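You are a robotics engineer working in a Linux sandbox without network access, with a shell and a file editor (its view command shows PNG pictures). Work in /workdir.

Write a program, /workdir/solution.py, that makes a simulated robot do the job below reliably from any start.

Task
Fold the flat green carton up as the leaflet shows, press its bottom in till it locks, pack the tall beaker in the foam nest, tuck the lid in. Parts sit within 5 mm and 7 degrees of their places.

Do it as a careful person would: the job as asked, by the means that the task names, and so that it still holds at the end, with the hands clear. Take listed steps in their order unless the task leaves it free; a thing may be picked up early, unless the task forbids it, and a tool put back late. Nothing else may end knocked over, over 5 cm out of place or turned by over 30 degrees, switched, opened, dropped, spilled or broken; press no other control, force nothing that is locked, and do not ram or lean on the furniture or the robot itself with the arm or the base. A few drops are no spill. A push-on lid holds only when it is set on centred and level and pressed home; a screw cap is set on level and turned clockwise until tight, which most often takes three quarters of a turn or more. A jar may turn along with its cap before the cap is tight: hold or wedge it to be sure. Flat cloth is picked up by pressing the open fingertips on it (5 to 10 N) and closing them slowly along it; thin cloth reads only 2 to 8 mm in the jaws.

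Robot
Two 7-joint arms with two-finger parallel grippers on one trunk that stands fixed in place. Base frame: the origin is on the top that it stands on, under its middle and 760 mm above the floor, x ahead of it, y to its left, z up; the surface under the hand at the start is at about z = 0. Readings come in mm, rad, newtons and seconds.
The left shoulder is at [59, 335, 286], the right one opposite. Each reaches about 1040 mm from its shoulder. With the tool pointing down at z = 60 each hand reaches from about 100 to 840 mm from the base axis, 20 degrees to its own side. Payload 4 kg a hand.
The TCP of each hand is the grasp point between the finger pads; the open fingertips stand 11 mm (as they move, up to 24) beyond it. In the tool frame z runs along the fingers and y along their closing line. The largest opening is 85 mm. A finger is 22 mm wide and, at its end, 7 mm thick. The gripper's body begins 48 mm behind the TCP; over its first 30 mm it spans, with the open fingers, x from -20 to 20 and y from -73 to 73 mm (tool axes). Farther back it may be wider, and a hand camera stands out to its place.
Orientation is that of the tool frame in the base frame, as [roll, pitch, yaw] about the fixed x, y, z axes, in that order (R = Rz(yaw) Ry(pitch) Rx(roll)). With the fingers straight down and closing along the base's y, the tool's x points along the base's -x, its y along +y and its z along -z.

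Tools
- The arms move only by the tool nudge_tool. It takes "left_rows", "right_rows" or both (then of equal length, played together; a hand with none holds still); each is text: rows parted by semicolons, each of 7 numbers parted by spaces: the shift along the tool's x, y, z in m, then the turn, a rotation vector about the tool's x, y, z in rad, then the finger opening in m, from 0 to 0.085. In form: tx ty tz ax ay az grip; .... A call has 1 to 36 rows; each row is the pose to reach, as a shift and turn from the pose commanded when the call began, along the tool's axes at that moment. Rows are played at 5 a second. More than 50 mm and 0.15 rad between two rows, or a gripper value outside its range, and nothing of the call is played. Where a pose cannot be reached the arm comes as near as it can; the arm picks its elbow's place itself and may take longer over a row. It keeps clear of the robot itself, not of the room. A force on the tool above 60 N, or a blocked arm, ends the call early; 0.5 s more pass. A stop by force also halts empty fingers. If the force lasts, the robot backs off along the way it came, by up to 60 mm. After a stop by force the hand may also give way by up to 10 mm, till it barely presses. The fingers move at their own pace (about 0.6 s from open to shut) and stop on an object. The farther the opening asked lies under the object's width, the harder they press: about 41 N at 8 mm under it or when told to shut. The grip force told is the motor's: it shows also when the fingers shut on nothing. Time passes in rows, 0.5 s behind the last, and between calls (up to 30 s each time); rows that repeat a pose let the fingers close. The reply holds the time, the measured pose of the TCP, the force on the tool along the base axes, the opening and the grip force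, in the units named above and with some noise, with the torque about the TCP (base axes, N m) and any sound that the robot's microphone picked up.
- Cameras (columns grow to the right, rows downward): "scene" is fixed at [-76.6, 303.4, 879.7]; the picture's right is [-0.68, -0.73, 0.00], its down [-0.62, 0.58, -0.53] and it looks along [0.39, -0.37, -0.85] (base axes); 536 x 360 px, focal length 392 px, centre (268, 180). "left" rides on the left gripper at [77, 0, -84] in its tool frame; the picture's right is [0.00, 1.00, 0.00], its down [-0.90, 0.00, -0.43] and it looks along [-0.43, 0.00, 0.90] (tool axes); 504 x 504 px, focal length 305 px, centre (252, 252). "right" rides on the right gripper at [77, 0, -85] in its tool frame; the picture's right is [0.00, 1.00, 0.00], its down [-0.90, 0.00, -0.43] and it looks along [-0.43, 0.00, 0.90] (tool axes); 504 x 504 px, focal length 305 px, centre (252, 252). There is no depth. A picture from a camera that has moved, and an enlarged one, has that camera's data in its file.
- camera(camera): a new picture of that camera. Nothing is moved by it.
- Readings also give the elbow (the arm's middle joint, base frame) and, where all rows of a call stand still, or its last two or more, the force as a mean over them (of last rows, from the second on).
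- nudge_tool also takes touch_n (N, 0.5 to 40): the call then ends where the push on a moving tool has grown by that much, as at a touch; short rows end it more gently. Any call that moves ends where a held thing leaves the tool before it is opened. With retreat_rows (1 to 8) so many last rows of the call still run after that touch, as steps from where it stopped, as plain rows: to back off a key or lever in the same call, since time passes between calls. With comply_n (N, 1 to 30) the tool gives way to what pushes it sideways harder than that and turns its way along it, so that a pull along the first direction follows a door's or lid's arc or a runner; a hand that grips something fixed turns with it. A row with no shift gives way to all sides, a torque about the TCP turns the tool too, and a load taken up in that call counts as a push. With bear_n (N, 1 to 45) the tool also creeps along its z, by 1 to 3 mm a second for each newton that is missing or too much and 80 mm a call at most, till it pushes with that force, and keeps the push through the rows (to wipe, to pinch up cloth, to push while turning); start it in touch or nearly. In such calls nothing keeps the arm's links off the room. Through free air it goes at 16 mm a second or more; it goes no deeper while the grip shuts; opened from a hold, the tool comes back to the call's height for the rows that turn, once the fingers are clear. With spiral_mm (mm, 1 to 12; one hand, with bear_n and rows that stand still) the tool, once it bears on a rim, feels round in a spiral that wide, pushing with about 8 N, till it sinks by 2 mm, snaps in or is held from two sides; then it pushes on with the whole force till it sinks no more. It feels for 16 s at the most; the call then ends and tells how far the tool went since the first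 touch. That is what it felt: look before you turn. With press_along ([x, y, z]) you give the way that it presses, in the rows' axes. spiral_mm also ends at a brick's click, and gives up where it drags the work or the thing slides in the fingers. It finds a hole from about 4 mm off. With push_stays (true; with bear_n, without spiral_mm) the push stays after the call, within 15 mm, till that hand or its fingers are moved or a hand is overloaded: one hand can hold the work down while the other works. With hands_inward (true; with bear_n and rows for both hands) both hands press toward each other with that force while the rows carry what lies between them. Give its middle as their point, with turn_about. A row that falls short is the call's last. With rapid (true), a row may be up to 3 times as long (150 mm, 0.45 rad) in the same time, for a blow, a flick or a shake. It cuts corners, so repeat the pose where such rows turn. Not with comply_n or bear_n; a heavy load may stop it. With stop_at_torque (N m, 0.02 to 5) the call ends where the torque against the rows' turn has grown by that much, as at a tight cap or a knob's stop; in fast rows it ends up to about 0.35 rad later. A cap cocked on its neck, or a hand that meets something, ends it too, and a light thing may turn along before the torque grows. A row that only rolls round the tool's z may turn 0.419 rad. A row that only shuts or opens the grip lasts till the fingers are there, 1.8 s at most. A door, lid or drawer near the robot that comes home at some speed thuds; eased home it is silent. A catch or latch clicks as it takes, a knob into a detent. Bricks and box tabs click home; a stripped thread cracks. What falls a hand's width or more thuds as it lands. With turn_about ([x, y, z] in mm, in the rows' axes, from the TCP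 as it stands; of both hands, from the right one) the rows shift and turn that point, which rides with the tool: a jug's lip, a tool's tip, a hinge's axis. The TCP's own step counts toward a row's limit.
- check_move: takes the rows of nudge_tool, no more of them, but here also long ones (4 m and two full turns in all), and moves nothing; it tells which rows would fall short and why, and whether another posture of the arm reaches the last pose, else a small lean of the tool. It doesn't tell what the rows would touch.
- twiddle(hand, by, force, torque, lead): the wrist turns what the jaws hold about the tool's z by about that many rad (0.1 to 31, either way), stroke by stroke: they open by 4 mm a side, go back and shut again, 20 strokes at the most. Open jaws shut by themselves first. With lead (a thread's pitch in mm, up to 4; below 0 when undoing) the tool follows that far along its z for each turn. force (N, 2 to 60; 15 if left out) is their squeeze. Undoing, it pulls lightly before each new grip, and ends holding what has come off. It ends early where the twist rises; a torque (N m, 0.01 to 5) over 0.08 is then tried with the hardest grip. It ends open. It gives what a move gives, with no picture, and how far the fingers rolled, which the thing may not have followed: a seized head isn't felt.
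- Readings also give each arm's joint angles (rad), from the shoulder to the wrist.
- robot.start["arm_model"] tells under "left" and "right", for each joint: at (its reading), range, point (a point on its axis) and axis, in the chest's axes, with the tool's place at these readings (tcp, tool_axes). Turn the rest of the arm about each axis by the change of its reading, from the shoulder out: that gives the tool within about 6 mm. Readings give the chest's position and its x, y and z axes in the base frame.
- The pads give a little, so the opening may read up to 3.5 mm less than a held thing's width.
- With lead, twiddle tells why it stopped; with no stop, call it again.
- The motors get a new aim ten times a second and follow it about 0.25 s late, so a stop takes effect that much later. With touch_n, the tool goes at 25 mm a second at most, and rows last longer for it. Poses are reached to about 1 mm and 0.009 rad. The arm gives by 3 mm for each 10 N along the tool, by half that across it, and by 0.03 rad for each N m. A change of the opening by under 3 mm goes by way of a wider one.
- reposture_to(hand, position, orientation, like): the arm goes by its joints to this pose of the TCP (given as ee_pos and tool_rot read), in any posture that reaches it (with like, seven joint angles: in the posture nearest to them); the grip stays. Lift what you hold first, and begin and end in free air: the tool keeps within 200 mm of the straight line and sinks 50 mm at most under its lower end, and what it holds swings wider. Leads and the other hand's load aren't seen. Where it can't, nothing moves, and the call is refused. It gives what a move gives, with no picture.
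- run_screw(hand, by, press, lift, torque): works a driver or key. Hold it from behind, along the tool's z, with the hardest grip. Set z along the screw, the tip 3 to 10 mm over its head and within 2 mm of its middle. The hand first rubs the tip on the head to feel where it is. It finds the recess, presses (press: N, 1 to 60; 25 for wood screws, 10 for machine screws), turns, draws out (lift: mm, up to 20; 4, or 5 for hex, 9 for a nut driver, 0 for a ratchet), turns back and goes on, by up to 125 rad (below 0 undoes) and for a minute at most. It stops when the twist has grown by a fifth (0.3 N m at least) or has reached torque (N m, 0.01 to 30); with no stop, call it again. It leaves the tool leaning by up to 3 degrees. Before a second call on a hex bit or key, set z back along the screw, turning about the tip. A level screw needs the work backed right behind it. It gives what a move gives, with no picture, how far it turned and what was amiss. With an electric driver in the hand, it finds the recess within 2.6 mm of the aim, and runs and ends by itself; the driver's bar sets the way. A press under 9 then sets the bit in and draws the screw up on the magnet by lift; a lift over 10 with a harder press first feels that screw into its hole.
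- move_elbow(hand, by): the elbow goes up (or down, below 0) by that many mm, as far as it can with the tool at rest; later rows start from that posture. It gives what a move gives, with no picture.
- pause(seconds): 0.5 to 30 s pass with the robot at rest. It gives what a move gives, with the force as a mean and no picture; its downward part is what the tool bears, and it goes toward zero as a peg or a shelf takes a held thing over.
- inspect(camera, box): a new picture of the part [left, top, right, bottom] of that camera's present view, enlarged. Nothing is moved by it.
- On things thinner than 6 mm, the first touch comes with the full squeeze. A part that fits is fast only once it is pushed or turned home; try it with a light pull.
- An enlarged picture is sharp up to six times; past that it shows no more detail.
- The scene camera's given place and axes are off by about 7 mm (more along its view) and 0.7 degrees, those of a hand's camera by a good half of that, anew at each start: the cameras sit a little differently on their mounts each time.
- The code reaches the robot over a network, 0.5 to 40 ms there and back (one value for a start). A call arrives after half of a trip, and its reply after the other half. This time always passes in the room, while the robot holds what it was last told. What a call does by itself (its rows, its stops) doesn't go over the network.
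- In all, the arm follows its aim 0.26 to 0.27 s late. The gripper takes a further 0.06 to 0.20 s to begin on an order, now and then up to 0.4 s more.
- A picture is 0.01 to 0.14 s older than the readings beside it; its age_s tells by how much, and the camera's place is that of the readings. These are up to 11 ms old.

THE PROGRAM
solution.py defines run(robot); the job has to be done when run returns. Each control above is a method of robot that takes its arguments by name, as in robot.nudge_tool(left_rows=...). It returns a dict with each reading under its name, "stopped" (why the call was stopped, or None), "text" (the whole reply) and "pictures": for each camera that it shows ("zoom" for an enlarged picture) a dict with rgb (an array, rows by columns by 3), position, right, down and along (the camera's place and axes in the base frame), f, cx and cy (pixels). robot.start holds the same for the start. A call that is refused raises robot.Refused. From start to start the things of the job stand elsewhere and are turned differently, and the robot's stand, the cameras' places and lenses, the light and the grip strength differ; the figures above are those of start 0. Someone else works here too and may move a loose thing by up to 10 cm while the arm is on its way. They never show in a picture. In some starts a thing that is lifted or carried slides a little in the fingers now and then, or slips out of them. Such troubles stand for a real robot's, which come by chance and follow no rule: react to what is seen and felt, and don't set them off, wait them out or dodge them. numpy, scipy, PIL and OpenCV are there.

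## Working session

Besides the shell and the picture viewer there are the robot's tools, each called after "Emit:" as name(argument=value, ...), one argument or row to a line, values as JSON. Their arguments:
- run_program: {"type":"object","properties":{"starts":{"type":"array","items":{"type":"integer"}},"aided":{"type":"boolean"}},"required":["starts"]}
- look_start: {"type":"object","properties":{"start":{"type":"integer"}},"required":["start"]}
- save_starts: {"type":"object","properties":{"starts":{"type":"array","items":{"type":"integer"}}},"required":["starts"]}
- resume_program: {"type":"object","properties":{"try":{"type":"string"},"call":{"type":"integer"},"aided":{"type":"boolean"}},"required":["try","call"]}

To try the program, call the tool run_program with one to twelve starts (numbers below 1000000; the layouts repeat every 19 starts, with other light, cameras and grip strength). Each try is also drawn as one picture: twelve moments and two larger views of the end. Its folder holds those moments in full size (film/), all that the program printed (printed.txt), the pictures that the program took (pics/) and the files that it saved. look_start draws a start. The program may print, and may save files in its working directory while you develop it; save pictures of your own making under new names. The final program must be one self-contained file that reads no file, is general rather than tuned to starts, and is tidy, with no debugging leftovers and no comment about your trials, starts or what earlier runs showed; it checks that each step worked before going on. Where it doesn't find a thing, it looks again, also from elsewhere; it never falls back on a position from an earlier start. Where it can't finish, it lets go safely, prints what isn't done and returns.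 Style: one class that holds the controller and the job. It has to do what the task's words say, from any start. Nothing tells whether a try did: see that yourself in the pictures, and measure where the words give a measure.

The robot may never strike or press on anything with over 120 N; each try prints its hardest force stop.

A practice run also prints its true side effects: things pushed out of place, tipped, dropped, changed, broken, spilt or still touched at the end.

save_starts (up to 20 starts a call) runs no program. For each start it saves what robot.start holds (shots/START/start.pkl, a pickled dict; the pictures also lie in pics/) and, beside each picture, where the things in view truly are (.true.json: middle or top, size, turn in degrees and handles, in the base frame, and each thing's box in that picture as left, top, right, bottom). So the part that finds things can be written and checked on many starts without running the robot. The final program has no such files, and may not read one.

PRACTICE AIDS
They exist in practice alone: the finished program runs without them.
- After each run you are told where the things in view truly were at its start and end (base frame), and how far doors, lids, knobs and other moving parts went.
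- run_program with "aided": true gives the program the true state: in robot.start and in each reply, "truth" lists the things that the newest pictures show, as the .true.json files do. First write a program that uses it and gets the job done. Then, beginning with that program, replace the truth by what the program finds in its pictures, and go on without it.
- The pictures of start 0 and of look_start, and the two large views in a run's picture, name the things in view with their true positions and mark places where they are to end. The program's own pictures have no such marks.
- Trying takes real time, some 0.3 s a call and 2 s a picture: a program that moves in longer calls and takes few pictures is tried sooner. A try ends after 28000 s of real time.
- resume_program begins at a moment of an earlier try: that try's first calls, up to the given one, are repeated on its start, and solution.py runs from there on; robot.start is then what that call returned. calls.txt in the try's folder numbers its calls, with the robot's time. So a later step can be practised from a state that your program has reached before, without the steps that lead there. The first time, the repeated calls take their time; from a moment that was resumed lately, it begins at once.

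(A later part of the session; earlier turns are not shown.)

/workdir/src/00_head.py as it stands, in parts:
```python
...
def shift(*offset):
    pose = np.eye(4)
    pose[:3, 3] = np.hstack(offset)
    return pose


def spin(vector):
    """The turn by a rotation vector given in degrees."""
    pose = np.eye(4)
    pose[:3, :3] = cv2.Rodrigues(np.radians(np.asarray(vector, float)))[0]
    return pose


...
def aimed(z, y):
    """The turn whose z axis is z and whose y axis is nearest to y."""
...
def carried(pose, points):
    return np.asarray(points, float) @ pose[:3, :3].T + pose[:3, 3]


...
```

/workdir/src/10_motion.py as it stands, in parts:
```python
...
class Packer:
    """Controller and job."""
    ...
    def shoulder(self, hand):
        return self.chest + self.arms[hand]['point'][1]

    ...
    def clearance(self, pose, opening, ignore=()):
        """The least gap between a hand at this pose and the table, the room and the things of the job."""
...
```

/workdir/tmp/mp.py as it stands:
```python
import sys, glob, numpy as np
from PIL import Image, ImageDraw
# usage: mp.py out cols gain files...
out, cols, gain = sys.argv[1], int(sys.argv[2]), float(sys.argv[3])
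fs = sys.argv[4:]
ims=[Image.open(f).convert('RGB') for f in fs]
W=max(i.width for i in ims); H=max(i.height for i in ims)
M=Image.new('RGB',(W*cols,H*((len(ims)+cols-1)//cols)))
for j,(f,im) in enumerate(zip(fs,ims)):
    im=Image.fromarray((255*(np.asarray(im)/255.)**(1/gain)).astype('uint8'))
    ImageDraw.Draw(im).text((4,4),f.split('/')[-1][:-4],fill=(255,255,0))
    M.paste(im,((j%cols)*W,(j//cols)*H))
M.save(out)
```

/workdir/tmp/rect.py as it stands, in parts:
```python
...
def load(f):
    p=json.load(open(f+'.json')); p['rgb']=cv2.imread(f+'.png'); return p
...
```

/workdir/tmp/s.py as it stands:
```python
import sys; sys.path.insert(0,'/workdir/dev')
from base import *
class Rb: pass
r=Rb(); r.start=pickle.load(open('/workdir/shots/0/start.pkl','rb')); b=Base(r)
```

View /workdir/start0/pics/000_scene.png

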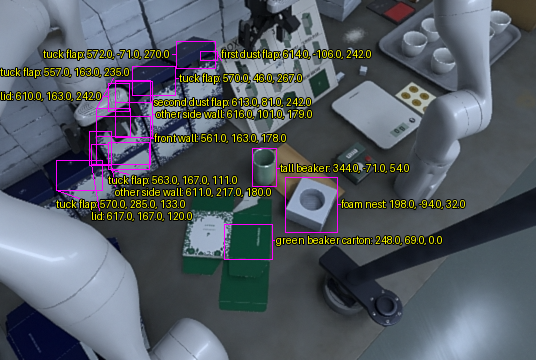

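```bash
cd /workdir && for r in 017 021 022 025 026 027 028 029; do echo "=== $r"; sed -n '/^def run/,$p' runs/${r}_start0/solution.py; done; cat dev/t3.py; cat dev/t2.py
```

```text
=== 017
def run(robot):
    b = Base(robot)
    b.grip['left']=0; b.grip['right']=0
    print(robot.start['text'][-600:])
    b.pic('left')
    c,F=b.front()
    p,R=b.cmd['right']; rel=R.T@(c-p); Q=R.T@F
    G=np.column_stack([[-1,0,0],[0,0,1],[0,1,0]]); R1=G@Q.T
    tgt=np.array([300,170,60.])
    b.go(left=[((400,260,400),None,40),((400,330,400),down(90)),((400,330,400),down(180))],right=[(p+[0,0,20],),(tgt+[0,-50,120]-R1@rel,R1),(tgt+[0,0,15]-R1@rel,)])
    b.go(right=[(tgt+[0,0,-3]-R1@rel,)],mm=4,touch_n=2); b.st(); b.a()
    b.go(right=[(None,None,12)]*2)
    p=b.cmd['right'][0]
    b.go(right=[(p+[10,0,0],),(p+[20,0,130],)],mm=20)
    b.go(right=[((350,-250,380),down(0),85)]); 
    b.go(left=[b.cam_pose((300,120,120),(0,-.5,-1),300,(1,0,0))]); b.st()
    b.pic('left'); b.a()
    b.go(left=[b.cam_pose((198,-94,56),(0,0,-1),300,(0,-1,0))]); b.st()
    b.pic('left'); b.pic('left',[170,170,334,334]); print(b.thing('foam nest'),b.thing('tall beaker'))
=== 021
def run(robot):
    b = Base(robot)
    b.take(robot.pause(seconds=.6)); b.cmd={h:b.pose(h) for h in b.cmd}
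    b.grip['left']=40; b.grip['right']=85
    def N(nm,tag=''):
        t=b.thing(nm); print('   ',nm,tag,t and (t['centre'],t['yaw'],t['tilt']),b.last.get('left_mean force',b.last['left_wrist_force']),b.last['left_opening'],[l for l in b.last['text'].split('\n') if not l.startswith(('left','right','t:','chest'))])
    c=np.array([301.8,122,120]); w=np.array([0,1,0.]); u=np.array([-1.,0,0])
    # flare
    R=down(90)
    b.go(left=[((200,-50,330),),(c+Z*200+w*10,R,70),(c+Z*60+w*10,),(c+Z*5+w*10,),(c+Z*5+w*10,None,85)]); b.pic('left'); b.a()
    for z in (-10,-20,-28):
        b.go(left=[(c+Z*z+w*10,)],mm=5,touch_n=5); b.a(z); print(b.last['left_wrist_force'])
    b.go(left=[(c+Z*200+w*10,)]); b.a('up')
    n=np.array([198,-94,56.]); a=np.radians(-68); L=np.array([np.cos(a),np.sin(a),0]); S=np.cross(Z,L)
    R=frame(-Z,-S)
    b.go(left=[(n+S*37.2+Z*250,R,42),(n+S*37.2+Z*60,),(n+S*37.2+Z*8,)]+[(None,)]*2,mm=35)
    b.go(left=[(None,None,8)]*4); b.pic('left'); N('foam nest')
    R=frame(-Z,[0,-1,0])
    b.go(left=[(n+S*37.2+Z*260,),(c+w*80+Z*200,R),(c+w*45+Z*105,)]+[(None,)]*3)
    b.pic('left'); N('foam nest'); b.a()
    t=np.array(b.thing('foam nest')['centre']); off=b.pose('left')[0]-t; print(off)
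    for z,d,tl in ((50,6,5),(26,6,5),(26,-2,5),(15,-2,0),(-8,-1,0)):
        Q=rot(u,-tl)
        b.go(left=[(c+Q@off+w*d+Z*z,Q@R)],mm=8,touch_n=4); N('foam nest',z); b.a()
    b.go(left=[(None,None,40)]*3); N('foam nest','open')
    b.go(left=[(c+off+Z*200,)]); N('foam nest','up'); b.a()
    k=np.array([344,-71,100.]); R=down(180)
    b.go(left=[(k+Z*200,R,80),(k+Z*50,),(k-Z*3,)]+[(None,)]*3,mm=35); N('tall beaker')
    b.go(left=[(None,None,48)]*4)
    b.go(left=[(k+Z*260,)]+[(None,)]*6,mm=30); N('tall beaker','up')
    R=down(180+60)
    b.go(left=[(c+Z*240,R),(c+Z*100,)]+[(None,)]*2); b.pic('left'); N('tall beaker'); N('foam nest')
    t=np.array(b.thing('tall beaker')['centre']); off=b.pose('left')[0]-t; print(off); c[:2]=b.thing('foam nest')['centre'][:2]
    for z in (-10,-40,-55,-68):
        r=b.go(left=[(c+off+Z*z,)],mm=10 if z>-20 else 5,touch_n=5 if z<-20 else 20); N('tall beaker',z)
        if r['stopped']: break
    r=b.go(left=[(None,None,66)]*3); N('tall beaker','open')
    b.go(left=[(c+Z*120,)]); N('tall beaker','up'); b.a(); b.pic('left')
=== 022
def run(robot):
    b = Base(robot)
    b.take(robot.pause(seconds=.6)); b.cmd={h:b.pose(h) for h in b.cmd}
    b.grip['left']=66; b.grip['right']=85
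    b.pic('left'); b.a(); print(b.thing('foam nest'),b.thing('tall beaker'))
    t=b.thing('green beaker carton'); a=np.radians(t['yaw']); u=np.array([np.cos(a),np.sin(a),0]); w=np.cross(u,Z)
    c=np.array(t['centre'])*[1,1,0]+w*49.5+u*1
    P=lambda a,f,z: c+u*a+w*f+Z*z
    R=frame(-Z,-u)
    def dust(sg,d,r=30):
        n=np.radians(d); k=np.clip((d-60)/40,0,1)
        return (P(sg*(53.5-r*np.sin(n)+7-14*k),15,120.5+r*np.cos(n)+23.5),R)
    for sg in (1,-1):
        b.go(left=[(P(sg*78,15,215),R,0),(P(sg*78,15,174),)]+[dust(sg,d) for d in (0,20,40,60,80,95,108,108)]); b.a(sg)
        b.go(left=[(P(sg*15,15,215),)]); b.a('rel')
    b.pic('left')
    def claw(f,z,gam,g):
        R=rot(u,-gam*np.sign(np.dot(np.cross(u,Z),w))*-1)@frame(-Z,-w)
        R=frame(-Z*np.cos(np.radians(gam))-w*np.sin(np.radians(gam)),-w)
        return (P(0,f,z)-R[:,2]*23.5+R[:,1]*g/2,R,g)
    print(claw(0,0,0,10)[1][:,0])
    def lid(e,r,gam):
        e=np.radians(e); return claw(-48.5+r*np.cos(e)-7*np.sin(e),121.5+r*np.sin(e)+max(0,7*np.sin(np.radians(gam))),gam,15)
    b.go(left=[claw(0,270,0,15),claw(-85,270,0,15),claw(-85,205,-10,15),lid(90,85,-10),lid(75,85,-10),lid(60,85,-5)]); b.a(60)
    b.go(left=[lid(45,85,5),lid(30,85,15),lid(15,85,25),lid(4,88,35)],mm=15); b.a(4); b.pic('left'); b.st()
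    Rr=frame(w*.866-Z*.5,u); 
    if Rr[2,0]<0: Rr=frame(w*.866-Z*.5,-u)
    b.sim('right',[(P(0,-150,200),Rr),(P(0,-72,105),Rr)])
=== 025
def run(robot):
    b = Base(robot)
    b.take(robot.pause(seconds=.6)); b.cmd={h:b.pose(h) for h in b.cmd}
    b.grip['left']=15; b.grip['right']=50
    b.pic('left'); b.pic('right')
    t=b.thing('green beaker carton'); a=np.radians(t['yaw']); u=np.array([np.cos(a),np.sin(a),0]); w=np.cross(u,Z)
    c=np.array(t['centre'])*[1,1,0]+w*97.5+u*1+Z*120.5; print(c)
    P=lambda a,f,z: c+u*a+w*f+Z*z
    L=lambda g: 10.5+57*(np.cos(np.arcsin(g/114-.1045))-.766)
    def claw(f,z,g,gam=3):
        R=frame(-Z*np.cos(np.radians(gam))-w*np.sin(np.radians(gam)),-w)
        return (P(0,f,z)-R[:,2]*L(g)+R[:,1]*g/2,R,g)
    def A(tag):
        d={t['name'][20:24]:t['now'] for t in b.truth if t['name'].startswith('green beaker carton ')}
        print(tag,'lid',d.get('lid'),'tuck',d.get('tuck'),'dust',d.get('firs'),b.thing('green beaker carton')['centre'][1],b.last['left_wrist_force'][1:],b.last['right_wrist_force'][1],[l for l in b.last['text'].split('\n') if not l.startswith(('left','right','t:','chest'))])
    b.go(left=[claw(-2,10,15,12),claw(-2,10,35,12),claw(-2,10,55,12),claw(-2,10,76,12),claw(12,6,76,12)],mm=15); A('out')
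    for a in ((13,-8,76,12),(7,-14,76,12),(22,-10,76,12),(22,3,76),(13,3.5,76),(9,4.5,76),(4,4.5,76),(0,4,76),(-4,3,76),(-4,3,66),(-3,3,58),(-2,3,50),(0,3,42)):
        b.go(left=[claw(*a)]*2,mm=5); A(a)
    b.pic('left'); b.pic('right')
    b.go(left=[claw(4,3,42,0),claw(4,-3,42,0)],mm=3,touch_n=6); A('down')
    b.go(left=[(b.cmd['left'][0]+Z*60+w*30,)],right=[(b.cmd['right'][0]+Z*50-w*50,)]); A('end'); b.pic('left')
=== 026
def run(robot):
    b = Base(robot)
    b.take(robot.pause(seconds=.6)); b.cmd={h:b.pose(h) for h in b.cmd}
    b.grip['left']=66; b.grip['right']=85
    b.take(robot.move_elbow(hand='left',by=300)); b.pic('left')
    t=b.thing('green beaker carton'); a=np.radians(t['yaw']); u=np.array([np.cos(a),np.sin(a),0]); w=np.cross(u,Z)
    c=np.array(t['centre'])*[1,1,0]+u*1+Z*120.5; print(c)
    P=lambda a,f,z: c+u*a+w*f+Z*z
    L=lambda g: 10.5+57*(np.cos(np.arcsin(g/114-.1045))-.766)
    D=lambda e: w*np.cos(np.radians(e))+Z*np.sin(np.radians(e))
    def A(tag):
        d={t['name'][20:24]:t['now'] for t in b.truth if t['name'].startswith('green beaker carton ')}
        print(tag,'lid',d.get('lid'),'tuck',d.get('tuck'),'dust',d.get('firs'),b.thing('green beaker carton')['centre'][1],b.last['left_wrist_force'][1:],b.last['left_opening'],[l for l in b.last['text'].split('\n') if not l.startswith(('left','right','t:','chest'))])
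        return d
    def T(e,d,s,g,side=0):
        R=frame(-D(d),D(d+90)); return (c+D(e)*98+D(d)*(s+L(g))+D(d+90)*side,R,g)
    b.go(left=[(P(0,60,180),None,40),T(90,90,40,40),T(90,90,4,40)]+[T(90,90,4,3)]*3); A('grip')
    for e,d in ((110,75),(130,60),(150,45)):
        b.go(left=[T(e,d,4,3)]*2,mm=15); A((e,d))
    b.go(left=[T(150,45,4,12),T(150,45,40,12),T(135,70,70,19)],mm=20); d=A('rel')
    e=90-d['lid']
    b.go(left=[T(e,e,40,19,-3)]); b.pic('left'); A('over')
    for s,g in ((10,19),(2,19),(-4,19),(-9,14),(-14,8),(-20,4),(-22,0)):
        b.go(left=[T(e,e,s,g,6.5-g/2 if s>0 else 1-g/2)]*2,mm=6); A((s,g))
    b.go(left=[T(e,e,-22,0)]*2); A('sq'); b.pic('left')
    b.go(left=[T(e,e,-22,30,-10)]*2+[T(e,e,40,30,-10)],mm=20); A('rel'); b.pic('left')
=== 027
def run(robot):
    b = Base(robot)
    b.take(robot.pause(seconds=.6)); b.cmd={h:b.pose(h) for h in b.cmd}
    b.grip['left']=19; b.grip['right']=85
    b.pic('left')
    t=b.thing('green beaker carton'); a=np.radians(t['yaw']); u=np.array([np.cos(a),np.sin(a),0]); w=np.cross(u,Z)
    c=np.array(t['centre'])*[1,1,0]+u*1+Z*120.5; print(c)
    P=lambda a,f,z: c+u*a+w*f+Z*z
    L=lambda g: 10.5+57*(np.cos(np.arcsin(g/114-.1045))-.766)
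    D=lambda e: w*np.cos(np.radians(e))+Z*np.sin(np.radians(e))
    def A(tag):
        d={t['name'][20:24]:t['now'] for t in b.truth if t['name'].startswith('green beaker carton ')}
        print(tag,'lid',d.get('lid'),'tuck',d.get('tuck'),'dust',d.get('firs'),b.thing('green beaker carton')['centre'][1],b.last['left_wrist_force'][1:],b.last['left_opening'],[l for l in b.last['text'].split('\n') if not l.startswith(('left','right','t:','chest'))])
        return d
    def T(e,d,s,g,side=0):
        R=frame(-D(d),D(d+90)); return (c+D(e)*98+D(d)*(s+L(g))+D(d+90)*side,R,g)
    b.go(right=[((380,-400,420),)]); d=A('rel')
    e=90-d['lid']
    b.go(left=[T(e,e,40,19,2)]); b.st(); A('over')
    for s,g,k in ((10,19,11),(2,19,11),(-4,19,9),(-9,16,5),(-14,10,2),(-20,5,1),(-22,0,0)):
        b.go(left=[T(e,e,s,g,k-g/2)]*2,mm=6); A((s,g))
    b.go(left=[T(e,e,-22,0)]*2); A('sq'); b.pic('left')
    b.go(left=[T(e,e,-22,50,-15)]*2+[T(e,e,40,50,-15)],mm=20); A('rel'); b.pic('left')
=== 028
def run(robot):
    b = Base(robot)
    b.take(robot.pause(seconds=.6)); b.cmd={h:b.pose(h) for h in b.cmd}
    b.grip['left']=42; b.grip['right']=50
    b.pic('left')
    t=b.thing('green beaker carton'); a=np.radians(t['yaw']); u=np.array([np.cos(a),np.sin(a),0]); w=np.cross(u,Z)
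    c=np.array(t['centre'])*[1,1,0]+u*1+Z*120.5; print(c)
    P=lambda a,f,z: c+u*a+w*f+Z*z
    L=lambda g: 10.5+57*(np.cos(np.arcsin(g/114-.1045))-.766)
    D=lambda e: w*np.cos(np.radians(e))+Z*np.sin(np.radians(e))
    def A(tag):
        d={t['name'][20:24]:t['now'] for t in b.truth if t['name'].startswith('green beaker carton ')}
        print(tag,'lid',d.get('lid'),'tuck',d.get('tuck'),'dust',[t['now'] for t in b.truth if 'carton first dust' in t['name']],b.thing('green beaker carton')['centre'][1],b.last['left_wrist_force'][1:],b.last['left_opening'],[l for l in b.last['text'].split('\n') if not l.startswith(('left','right','t:','chest'))])
        return d
    def T(e,d,s,g,side=0):
        R=frame(-D(d),D(d+90)); return (c+D(e)*98+D(d)*(s+L(g))+D(d+90)*side,R,g)
    print(t); A('0')
    R=frame(-Z,-w)
    def K(e,r=75): return (c+D(e)*r+Z*24.5-w*7,R,0)
    b.go(left=[(b.cmd['left'][0]+Z*50,None,0),K(60),K(40),K(25)])
    for e in (16,12,10,8,5,2,0,-1):
        r=b.go(left=[K(e)]*2,mm=4); A(e)
        if b.last['left_wrist_force'][2]>8: break
    b.pic('right')
    b.go(left=[K(0),(b.cmd['left'][0]+Z*60,)]); A('rel'); b.pic('right')
    b.go(left=[((450,270,250),down(180)),((450,270,40),)])
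    for g in (0,15,30,50,70,85):
        b.go(left=[((450,270,32),None,g)]*4)
        b.go(left=[((450,270,5),)],mm=1.5,touch_n=3); b.take(robot.pause(seconds=.6)); print(g,b.last['left_ee_pos'],b.last['left_mean force'],round(L(g),1))
    b.go(left=[((450,270,200),)]); b.pic('right'); A('end')
=== 029
def run(robot):
    b = Base(robot)
    b.take(robot.pause(seconds=.6)); b.cmd={h:b.pose(h) for h in b.cmd}
    b.grip['left']=42; b.grip['right']=50
    b.pic('left')
    t=b.thing('green beaker carton'); a=np.radians(t['yaw']); u=np.array([np.cos(a),np.sin(a),0]); w=np.cross(u,Z)
    c=np.array(t['centre'])*[1,1,0]+u*1+Z*120.5; print(c)
    P=lambda a,f,z: c+u*a+w*f+Z*z
    L=lambda g: 10.5+57*(np.cos(np.arcsin(g/114-.1045))-.766)
    D=lambda e: w*np.cos(np.radians(e))+Z*np.sin(np.radians(e))
    def A(tag):
        d={t['name'][20:24]:t['now'] for t in b.truth if t['name'].startswith('green beaker carton ')}
        print(tag,'lid',d.get('lid'),'tuck',d.get('tuck'),'dust',[t['now'] for t in b.truth if 'carton first dust' in t['name']],b.thing('green beaker carton')['centre'][1],b.last['left_wrist_force'][1:],b.last['left_opening'],[l for l in b.last['text'].split('\n') if not l.startswith(('left','right','t:','chest'))])
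        return d
    def T(e,d,s,g,side=0):
        R=frame(-D(d),D(d+90)); return (c+D(e)*98+D(d)*(s+L(g))+D(d+90)*side,R,g)
    print(t); A('0')
    R=frame(-Z,-w)
    def K(e,r=75): return (c+D(e)*r+Z*24.5-w*7,R,0)
    b.go(left=[(b.cmd['left'][0]+Z*40+w*40,),(c+Z*150+w*110,),(c+Z*150+w*20,R,0),K(60),K(40),K(25)],mm=25)
    for e in (16,12,10,8,5,2,0,-1):
        r=b.go(left=[K(e)]*2,mm=4); A(e)
        if b.last['left_wrist_force'][2]>8: break
    b.pic('right')
    b.go(left=[K(0),(b.cmd['left'][0]+Z*60,)]); A('rel'); b.pic('right')
    b.go(left=[((450,290,250),down(180)),((450,290,50),)],mm=25)
    for g in (0,15,30,50,70,85):
        b.go(left=[((450,290,32),None,g)]*4)
        b.go(left=[((450,290,5),)],mm=1.5,touch_n=3); b.take(robot.pause(seconds=.6)); print(g,b.last['left_ee_pos'],b.last['left_mean force'],round(L(g),1))
    b.go(left=[((450,290,200),)]); b.pic('right'); A('end')
def run(robot):
    b = Base(robot)
    b.take(robot.pause(seconds=.6)); b.cmd={h:b.pose(h) for h in b.cmd}
    b.grip['left']=42; b.grip['right']=50
    b.pic('left')
    t=b.thing('green beaker carton'); a=np.radians(t['yaw']); u=np.array([np.cos(a),np.sin(a),0]); w=np.cross(u,Z)
    c=np.array(t['centre'])*[1,1,0]+u*1+Z*120.5; print(c)
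    P=lambda a,f,z: c+u*a+w*f+Z*z
    L=lambda g: 10.5+57*(np.cos(np.arcsin(g/114-.1045))-.766)
    D=lambda e: w*np.cos(np.radians(e))+Z*np.sin(np.radians(e))
    def A(tag):
        d={t['name'][20:24]:t['now'] for t in b.truth if t['name'].startswith('green beaker carton ')}
        print(tag,'lid',d.get('lid'),'tuck',d.get('tuck'),'dust',[t['now'] for t in b.truth if 'carton first dust' in t['name']],b.thing('green beaker carton')['centre'][1],b.last['left_wrist_force'][1:],b.last['left_opening'],[l for l in b.last['text'].split('\n') if not l.startswith(('left','right','t:','chest'))])
        return d
    def T(e,d,s,g,side=0):
        R=frame(-D(d),D(d+90)); return (c+D(e)*98+D(d)*(s+L(g))+D(d+90)*side,R,g)
    print(t); A('0')
    R=frame(-Z,-w)
    def K(e,r=75): return (c+D(e)*r+Z*24.5-w*7,R,0)
    b.go(left=[(b.cmd['left'][0]+Z*40+w*40,),(c+Z*150+w*110,),(c+Z*150+w*20,R,0),K(60),K(40),K(25)],mm=25)
    for e in (16,12,10,8,5,2,0,-1):
        r=b.go(left=[K(e)]*2,mm=4); A(e)
        if b.last['left_wrist_force'][2]>8: break
    b.pic('right')
    b.go(left=[K(0),(b.cmd['left'][0]+Z*60,)]); A('rel'); b.pic('right')
    b.go(left=[((450,290,250),down(180)),((450,290,50),)],mm=25)
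    for g in (0,15,30,50,70,85):
        b.go(left=[((450,290,32),None,g)]*4)
        b.go(left=[((450,290,5),)],mm=1.5,touch_n=3); b.take(robot.pause(seconds=.6)); print(g,b.last['left_ee_pos'],b.last['left_mean force'],round(L(g),1))
    b.go(left=[((450,290,200),)]); b.pic('right'); A('end')
def run(robot):
    b = Base(robot)
    b.grip['left']=15; b.grip['right']=30
    b.pic('right'); b.pic('scene')
    c,F=b.front(); F=np.array([[-1,0,0],[0,-1,0],[0,0,1.]]); u,v,w=F.T; print(c)
    P=lambda a,bb,z: c+F@[a,bb,z]
    def E(a,s,z,phi,g):
        R=rot(u,phi)@frame(-v,w)
        return P(a,60-s,z)-R[:,2]*23+R[:,1]*g/2, R, g
    print(E(0,0,0,30,20)[1][:,2])
    b.go(right=[E(-30,-150,60,30,20),E(-30,-20,10,30,20)]); b.a()
    b.pic('right')
    b.go(right=[E(-30,-5,-3,30,20),E(-30,9,-7,30,20)],mm=5); b.a('in')
    b.go(right=[E(-30,11,-5,20,16),E(-30,13,-3,10,10),E(-30,15,-2,0,4)]); b.a('level')
    b.go(right=[E(-30,66,-2,0,4)],mm=8); b.a('deep'); b.st()
    for uu in (0,25,35,38,40,41,42,43,44):
        b.go(right=[E(uu,66,-2,0,4)],mm=6); b.a(uu); print('     ',b.last['right_wrist_force'],b.last['left_wrist_force'],b.last['right_ee_pos'],b.front()[0])
```

```bash
cd /workdir && python3 -c "
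import json,glob
t=json.load(open(glob.glob('shots/0/pics/*scene*.true.json')[0]))
t=t if isinstance(t,list) else t.get('things',t)
for x in t:
    if x['name'].startswith('green') or x['name'] in ('foam nest','tall beaker'): print(x)
print([x['name'] for x in t if not x['name'].startswith('blue')][:60])
"; ls runs/029_start0 runs/029_start0/pics | head -40; cat runs/026_start0/printed.txt | cut -c1-260; cat runs/025_start0/printed.txt | cut -c1-260
```

```text
{'name': 'green beaker carton', 'centre': [248.0, 69.0, 0.0], 'size': [107.0, 120.0, 1.0], 'yaw': 44.0, 'tilt': 0, 'foot_top_z': [0.0, 1.0], 'box': [224, 224, 272, 259]}
{'name': 'foam nest', 'centre': [198.0, -94.0, 32.0], 'size': [103.0, 93.0, 48.0], 'yaw': -68.0, 'tilt': 0, 'foot_top_z': [8.0, 56.0], 'box': [285, 177, 337, 232]}
{'name': 'tall beaker', 'centre': [344.0, -71.0, 54.0], 'size': [58.0, 58.0, 92.0], 'yaw': -138.0, 'tilt': 0, 'foot_top_z': [8.0, 100.0], 'box': [252, 148, 276, 186]}
['green beaker carton', 'foam nest', 'tall beaker', 'tuck flap', 'front wall', 'lid', 'other side wall', 'tuck flap', 'notched bottom flap', 'tuck flap', 'second dust flap', 'other side wall', 'first dust flap', 'tuck flap', 'tuck flap', 'lid']
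runs/029_start0:
calls.txt
film
film.png
pics
printed.txt
solution.py

runs/029_start0/pics:
197_left.json
197_left.png
199_left.json
199_left.png
210_right.json
210_right.png
212_right.json
212_right.png
235_right.json
235_right.png
[302.   72.  120.5]
grip lid 1.4 tuck -1.4 dust -4.9 72.0 [0.2, -0.3] 0.7 []
(110, 75) lid -18.6 tuck 33.5 dust -4.9 72.0 [0.0, 0.7] 0.7 []
(130, 60) lid -40.1 tuck 70.1 dust -4.9 74.0 [0.0, -0.6] 0.7 []
(150, 45) lid -58.5 tuck 103.3 dust -4.9 71.0 [-0.2, 0.1] 0.7 []
rel lid -31.4 tuck 52.4 dust -4.9 71.0 [0.1, 0.4] 18.8 []
  OFF left [-1.1  3.8  3.5] 1.2 []
over lid -31.4 tuck 52.4 dust -4.9 71.0 [-0.1, -0.3] 18.8 []
  OFF left [0.3 2.6 3.8] 1.2 []
(10, 19) lid -31.4 tuck 52.4 dust -4.9 71.0 [0.2, 0.0] 18.8 []
  OFF left [0.1 3.4 2.4] 1.2 []
(2, 19) lid -31.4 tuck 52.4 dust -4.9 71.0 [-0.2, -0.3] 18.8 []
  OFF left [-0.4  4.   2.4] 1.2 []
(-4, 19) lid -29.0 tuck 52.3 dust -4.9 72.0 [-0.4, -0.5] 18.8 []
  OFF left [0.1 3.8 2.5] 1.0 []
(-9, 14) lid -29.3 tuck 42.9 dust -4.9 73.0 [-0.1, 0.7] 13.9 []
(-14, 8) lid -32.0 tuck 26.1 dust -4.8 77.0 [-0.5, -0.1] 7.9 []
  OFF left [0.5 1.7 6.3] 1.1 []
(-20, 4) lid -31.9 tuck 2.1 dust -4.8 80.0 [-2.3, 7.1] 1.1 []
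  OFF left [0.6 2.4 5. ] 0.9 []
(-22, 0) lid -36.3 tuck 8.2 dust -4.8 86.0 [-2.1, 5.1] 1.5 []
  OFF left [0.6 2.1 4.8] 0.9 []
sq lid -35.9 tuck 7.8 dust -4.8 86.0 [-3.1, 4.9] 1.5 []
rel lid -31.6 tuck 20.2 dust -4.8 86.0 [0.7, -0.5] 29.9 []
[303.  172.5 120.5]
out lid 89.9 tuck -15.5 dust 89.7 75.0 [-0.3, 1.1] -0.4 []
(13, -8, 76, 12) lid 90.1 tuck 27.7 dust 90.0 75.0 [0.9, 0.7] 0.6 []
(7, -14, 76, 12) lid 90.1 tuck 57.5 dust 90.0 75.0 [0.6, -0.1] 0.1 []
(22, -10, 76, 12) lid 79.7 tuck 24.4 dust 84.0 76.0 [-0.6, -0.1] -0.7 []
(22, 3, 76) lid 78.3 tuck 24.3 dust 83.2 76.0 [0.0, -0.5] 1.0 []
(13, 3.5, 76) lid 72.0 tuck 35.8 dust 79.4 75.0 [1.7, 1.5] 0.0 []
(9, 4.5, 76) lid 68.6 tuck 54.0 dust 77.3 75.0 [0.5, 0.4] -1.0 []
(4, 4.5, 76) lid 66.4 tuck 73.6 dust 75.8 75.0 [1.0, 0.7] -0.4 []
(0, 4, 76) lid 65.7 tuck 84.4 dust 75.3 75.0 [0.4, 0.1] -2.3 []
(-4, 3, 76) lid 60.5 tuck 93.4 dust 71.5 75.0 [-0.5, -0.1] -0.6 []
(-4, 3, 66) lid 62.0 tuck 122.5 dust 72.7 83.0 [-0.6, 3.5] -0.2 []
  OFF left [ 2.2 -2.5  3.7] 1.0 []
(-3, 3, 58) lid 60.5 tuck 141.1 dust 71.6 86.0 [-1.4, 7.1] 1.2 []
  OFF left [ 3.3 -4.9  7.2] 1.8 []
(-2, 3, 50) lid 56.7 tuck 158.8 dust 68.5 91.0 [-5.1, 13.7] 0.1 []
  OFF left [ 4.5 -7.6  9.6] 2.7 []
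(0, 3, 42) lid 53.1 tuck 172.0 dust 65.4 97.0 [-6.7, 19.7] -0.3 []
STOP stopped in row 3 (left hand): the force on the tool changed by as much as was asked; the commanded pose now lies on the row's line, as far along as the tool got
down lid 49.5 tuck 165.2 dust 61.7 100.0 [0.4, 8.7] 0.7 ["stopped in row 3 (left hand): the force on the tool changed by as much as was asked; the commanded pose now lies on the row's line, as far along as the tool got"]
STOP stopped in row 2 (left hand): the held thing left the tool; the commanded pose is now the measured one
end lid 40.3 tuck 95.4 dust 50.6 104.0 [-1.2, 1.9] -0.2 ['stopped in row 2 (left hand): the held thing left the tool; the commanded pose is now the measured one']
```

```bash
cd /workdir && cat > tmp/k.py <<'EOF'
import pickle, glob, json, sys, time
exec(open('/workdir/src/00_head.py').read()+open('/workdir/src/10_motion.py').read())
np.set_printoptions(precision=1, suppress=True, linewidth=200)
def truths(k):
    allt={}
    for f in glob.glob(f'/workdir/shots/{k}/pics/*.true.json'):
        t=json.load(open(f)); t=t if isinstance(t,list) else t.get('things',t)
        for x in t: allt[x['name']]=x
    return allt
def packer(k):
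    r=SimpleNamespace(start=pickle.load(open(f'/workdir/shots/{k}/start.pkl','rb'))); return Packer(r)
EOF
cat > tmp/d1.py <<'EOF'
exec(open('/workdir/tmp/k.py').read())
for k in range(19):
    p=packer(k); T=truths(k); t=T.get('green beaker carton')
    if not t: print(k,'no truth'); continue
    C=shift(t['centre'])@spin(Z*t['yaw'])@shift(96.8,0,0)
    if 'foam nest' in T: p.nest=shift(T['foam nest']['centre'])
    if 'tall beaker' in T: p.beaker=shift(T['tall beaker']['centre'])
    out=[]
    for leg in (-40.2,40.2):
        g=C@shift(leg,-119.5,25.5)@aimed(-Z,X)
        d=np.linalg.norm(carried(g,-309*Z)-p.shoulder('left'))
        out+= [g[:2,3].round(), round(d), round(p.clearance(g,48)), round(p.clearance(g@spin(Z*180),48))]
    print(k,t['centre'][:2],t['yaw'],*out)
EOF
python3 tmp/d1.py; python3 tmp/lay.py >/dev/null
```

```text
0 [248.0, 69.0] 44.0 [372.  22.] 445 16 16 [430.  78.] 454 21 9
1 [335.0, 315.0] -149.0 [225. 388.] 181 31 31 [156. 347.] 109 31 31
2 [291.0, 129.0] 38.0 [409.  70.] 441 31 31 [473. 119.] 468 -20 -24
3 [271.0, 124.0] 34.0 [385.  57.] 433 31 31 [451. 102.] 461 -3 -3
4 [346.0, 154.0] -166.0 [262. 256.] 222 31 31 [184. 237.] 166 31 31
5 [228.0, 299.0] -160.0 [134. 392.] 106 31 31 [ 58. 364.] 57 31 31
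6 [350.0, 368.0] -94.0 [227. 320.] 174 31 31 [221. 240.] 193 31 31
7 [310.0, 337.0] -103.0 [181. 309.] 132 31 31 [163. 230.] 154 31 31
8 [366.0, 385.0] 26.0 [469. 302.] 412 -21 -21 [542. 338.] 483 -86 -86
9 [264.0, 116.0] -21.0 [274. -16.] 414 31 31 [349. -45.] 480 31 -2
10 [201.0, 145.0] -161.0 [109. 240.] 118 31 31 [ 33. 213.] 134 31 31
11 [293.0, 244.0] 117.0 [374. 349.] 315 31 31 [337. 420.] 291 31 31
12 [367.0, 103.0] 138.0 [405. 230.] 364 31 31 [345. 283.] 294 31 31
13 [325.0, 227.0] -68.0 [235. 130.] 273 22 22 [266.  55.] 349 1 1
14 [250.0, 344.0] 36.0 [366. 281.] 316 31 31 [431. 328.] 375 16 16
15 [378.0, 250.0] 179.0 [323. 370.] 268 31 31 [243. 372.] 191 31 31
16 no truth
17 [349.0, 408.0] -175.0 [282. 522.] 294 -12 -58 [202. 515.] 234 -5 -51
18 [424.0, 188.0] 6.0 [493.  75.] 508 -46 -46 [573.  83.] 574 -118 -118
```

View /workdir/tmp/m.png

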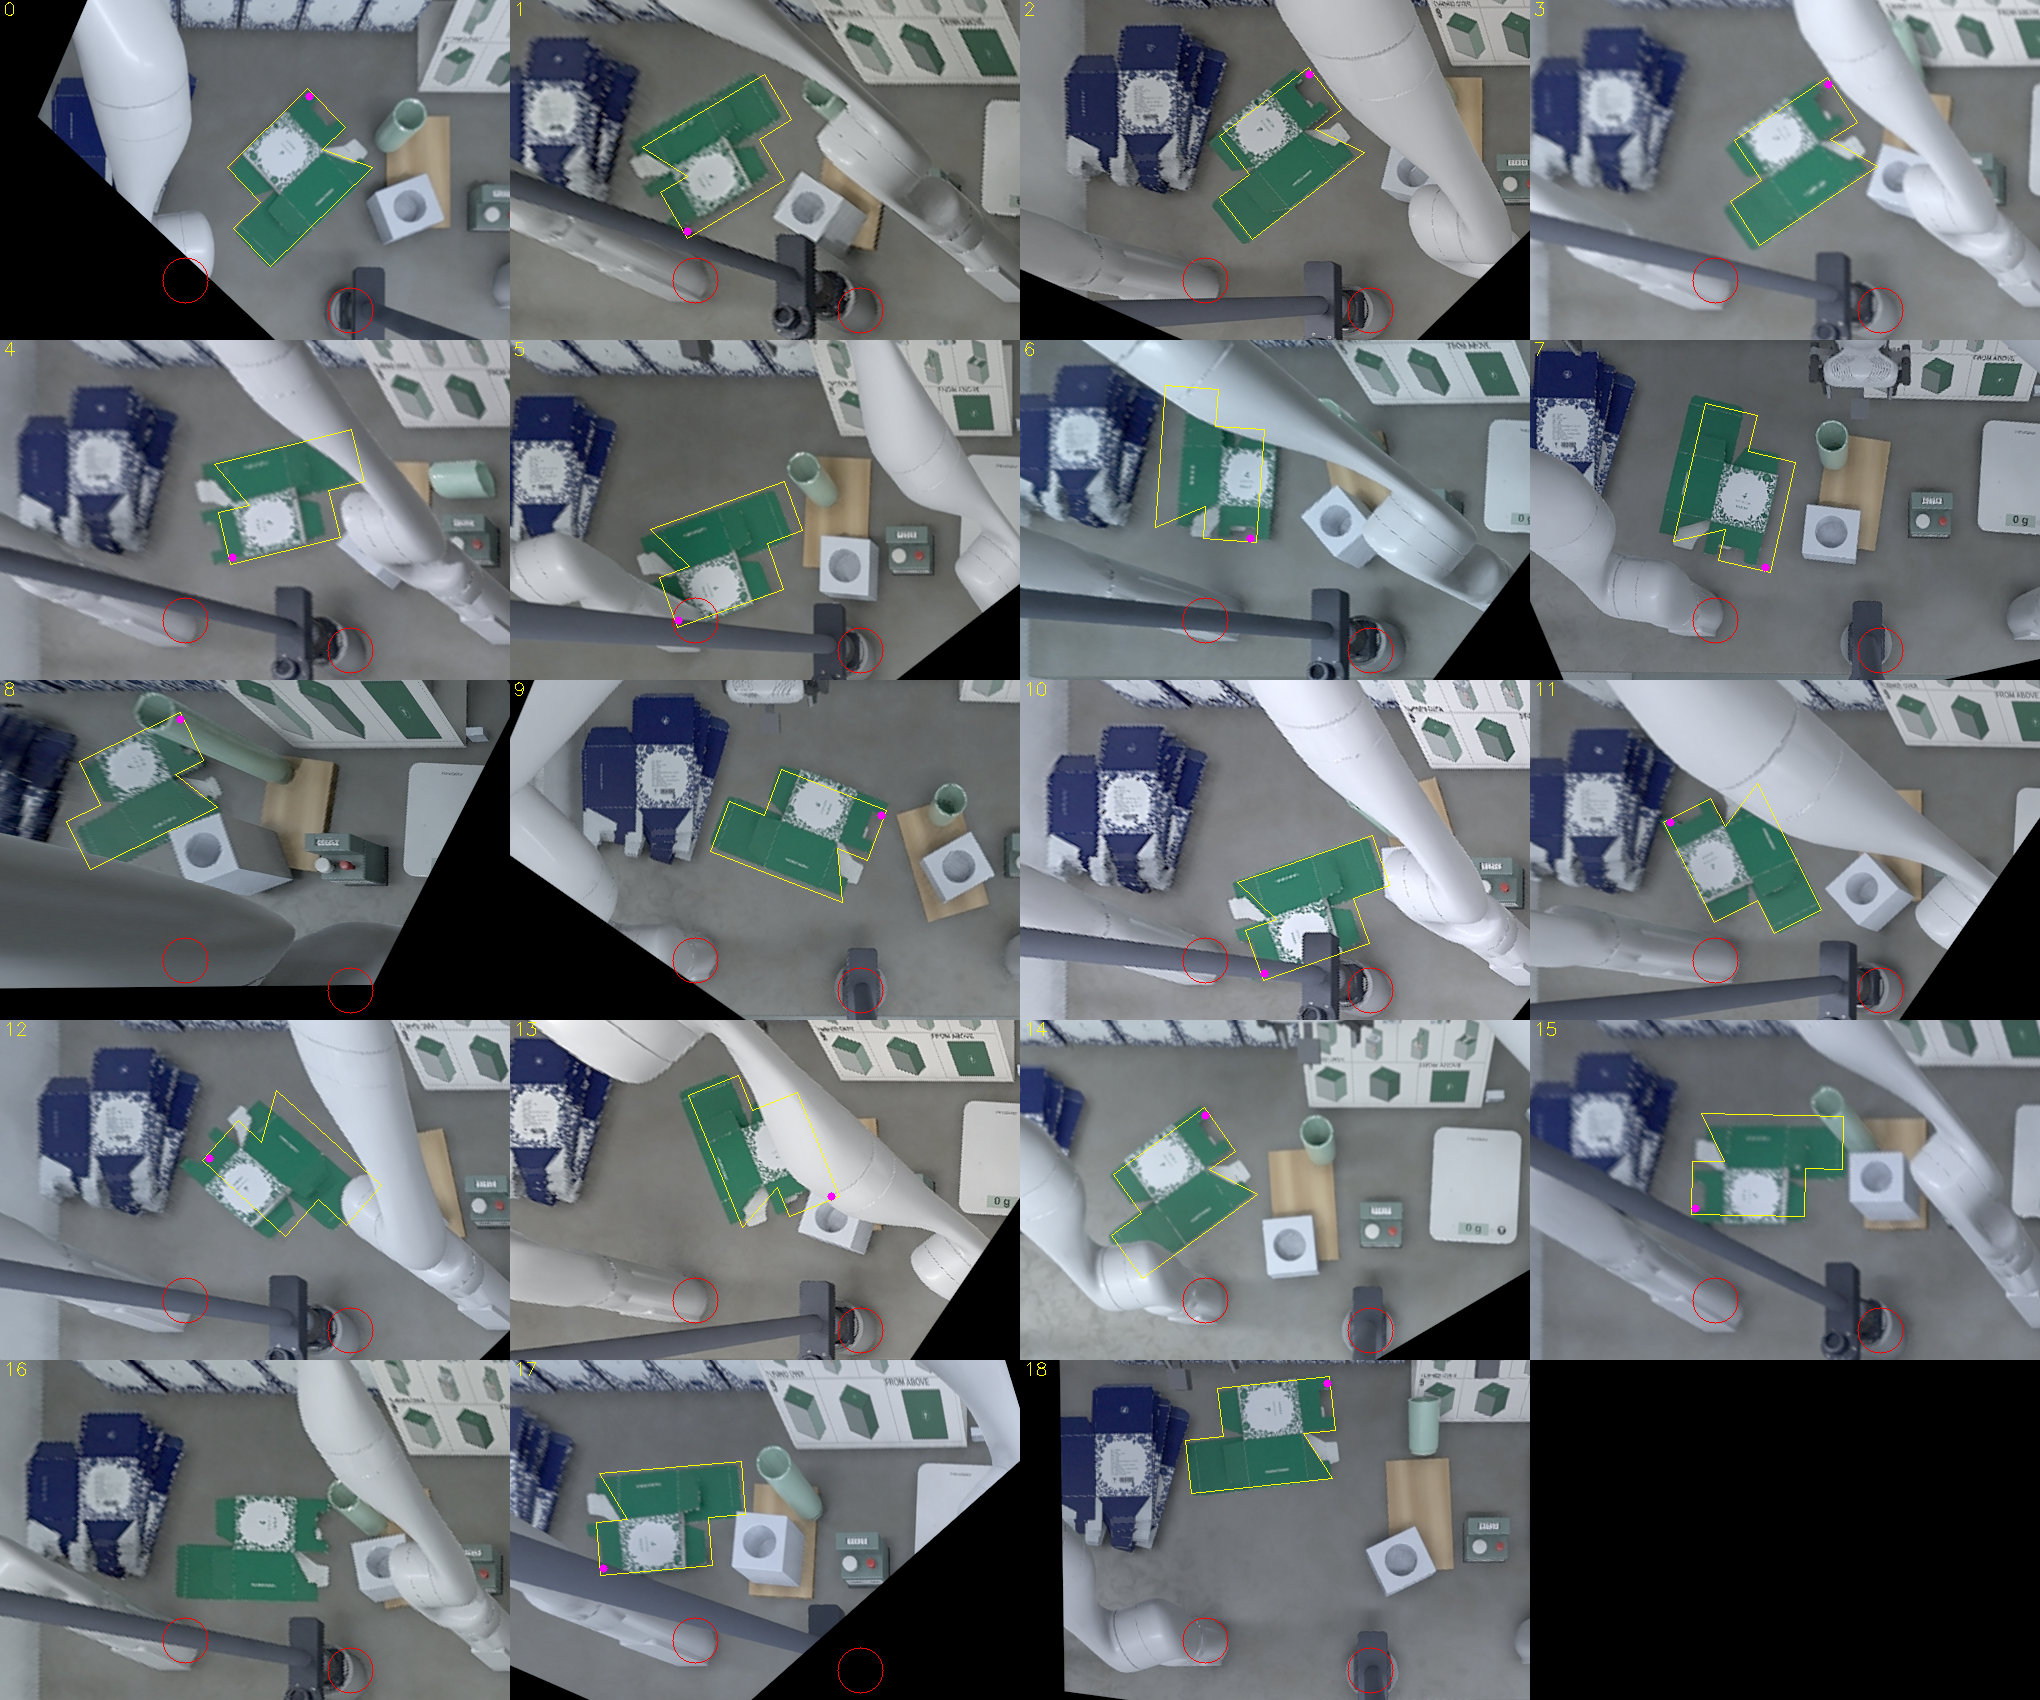

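```bash
cd /workdir && python3 tmp/mp.py tmp/m.png 3 1.4 $(ls runs/011_start0/pics/*right.png | head -1) $(ls runs/012_start0/pics/*left.png | head -1) $(ls runs/015_start0/pics/*left.png | tail -1) $(ls runs/016_start0/pics/*left.png | tail -1) $(ls runs/017_start0/pics/*left.png | tail -2| head -1) $(ls runs/026_start0/pics/*left.png | head -1)
```

```text
(no output)
```

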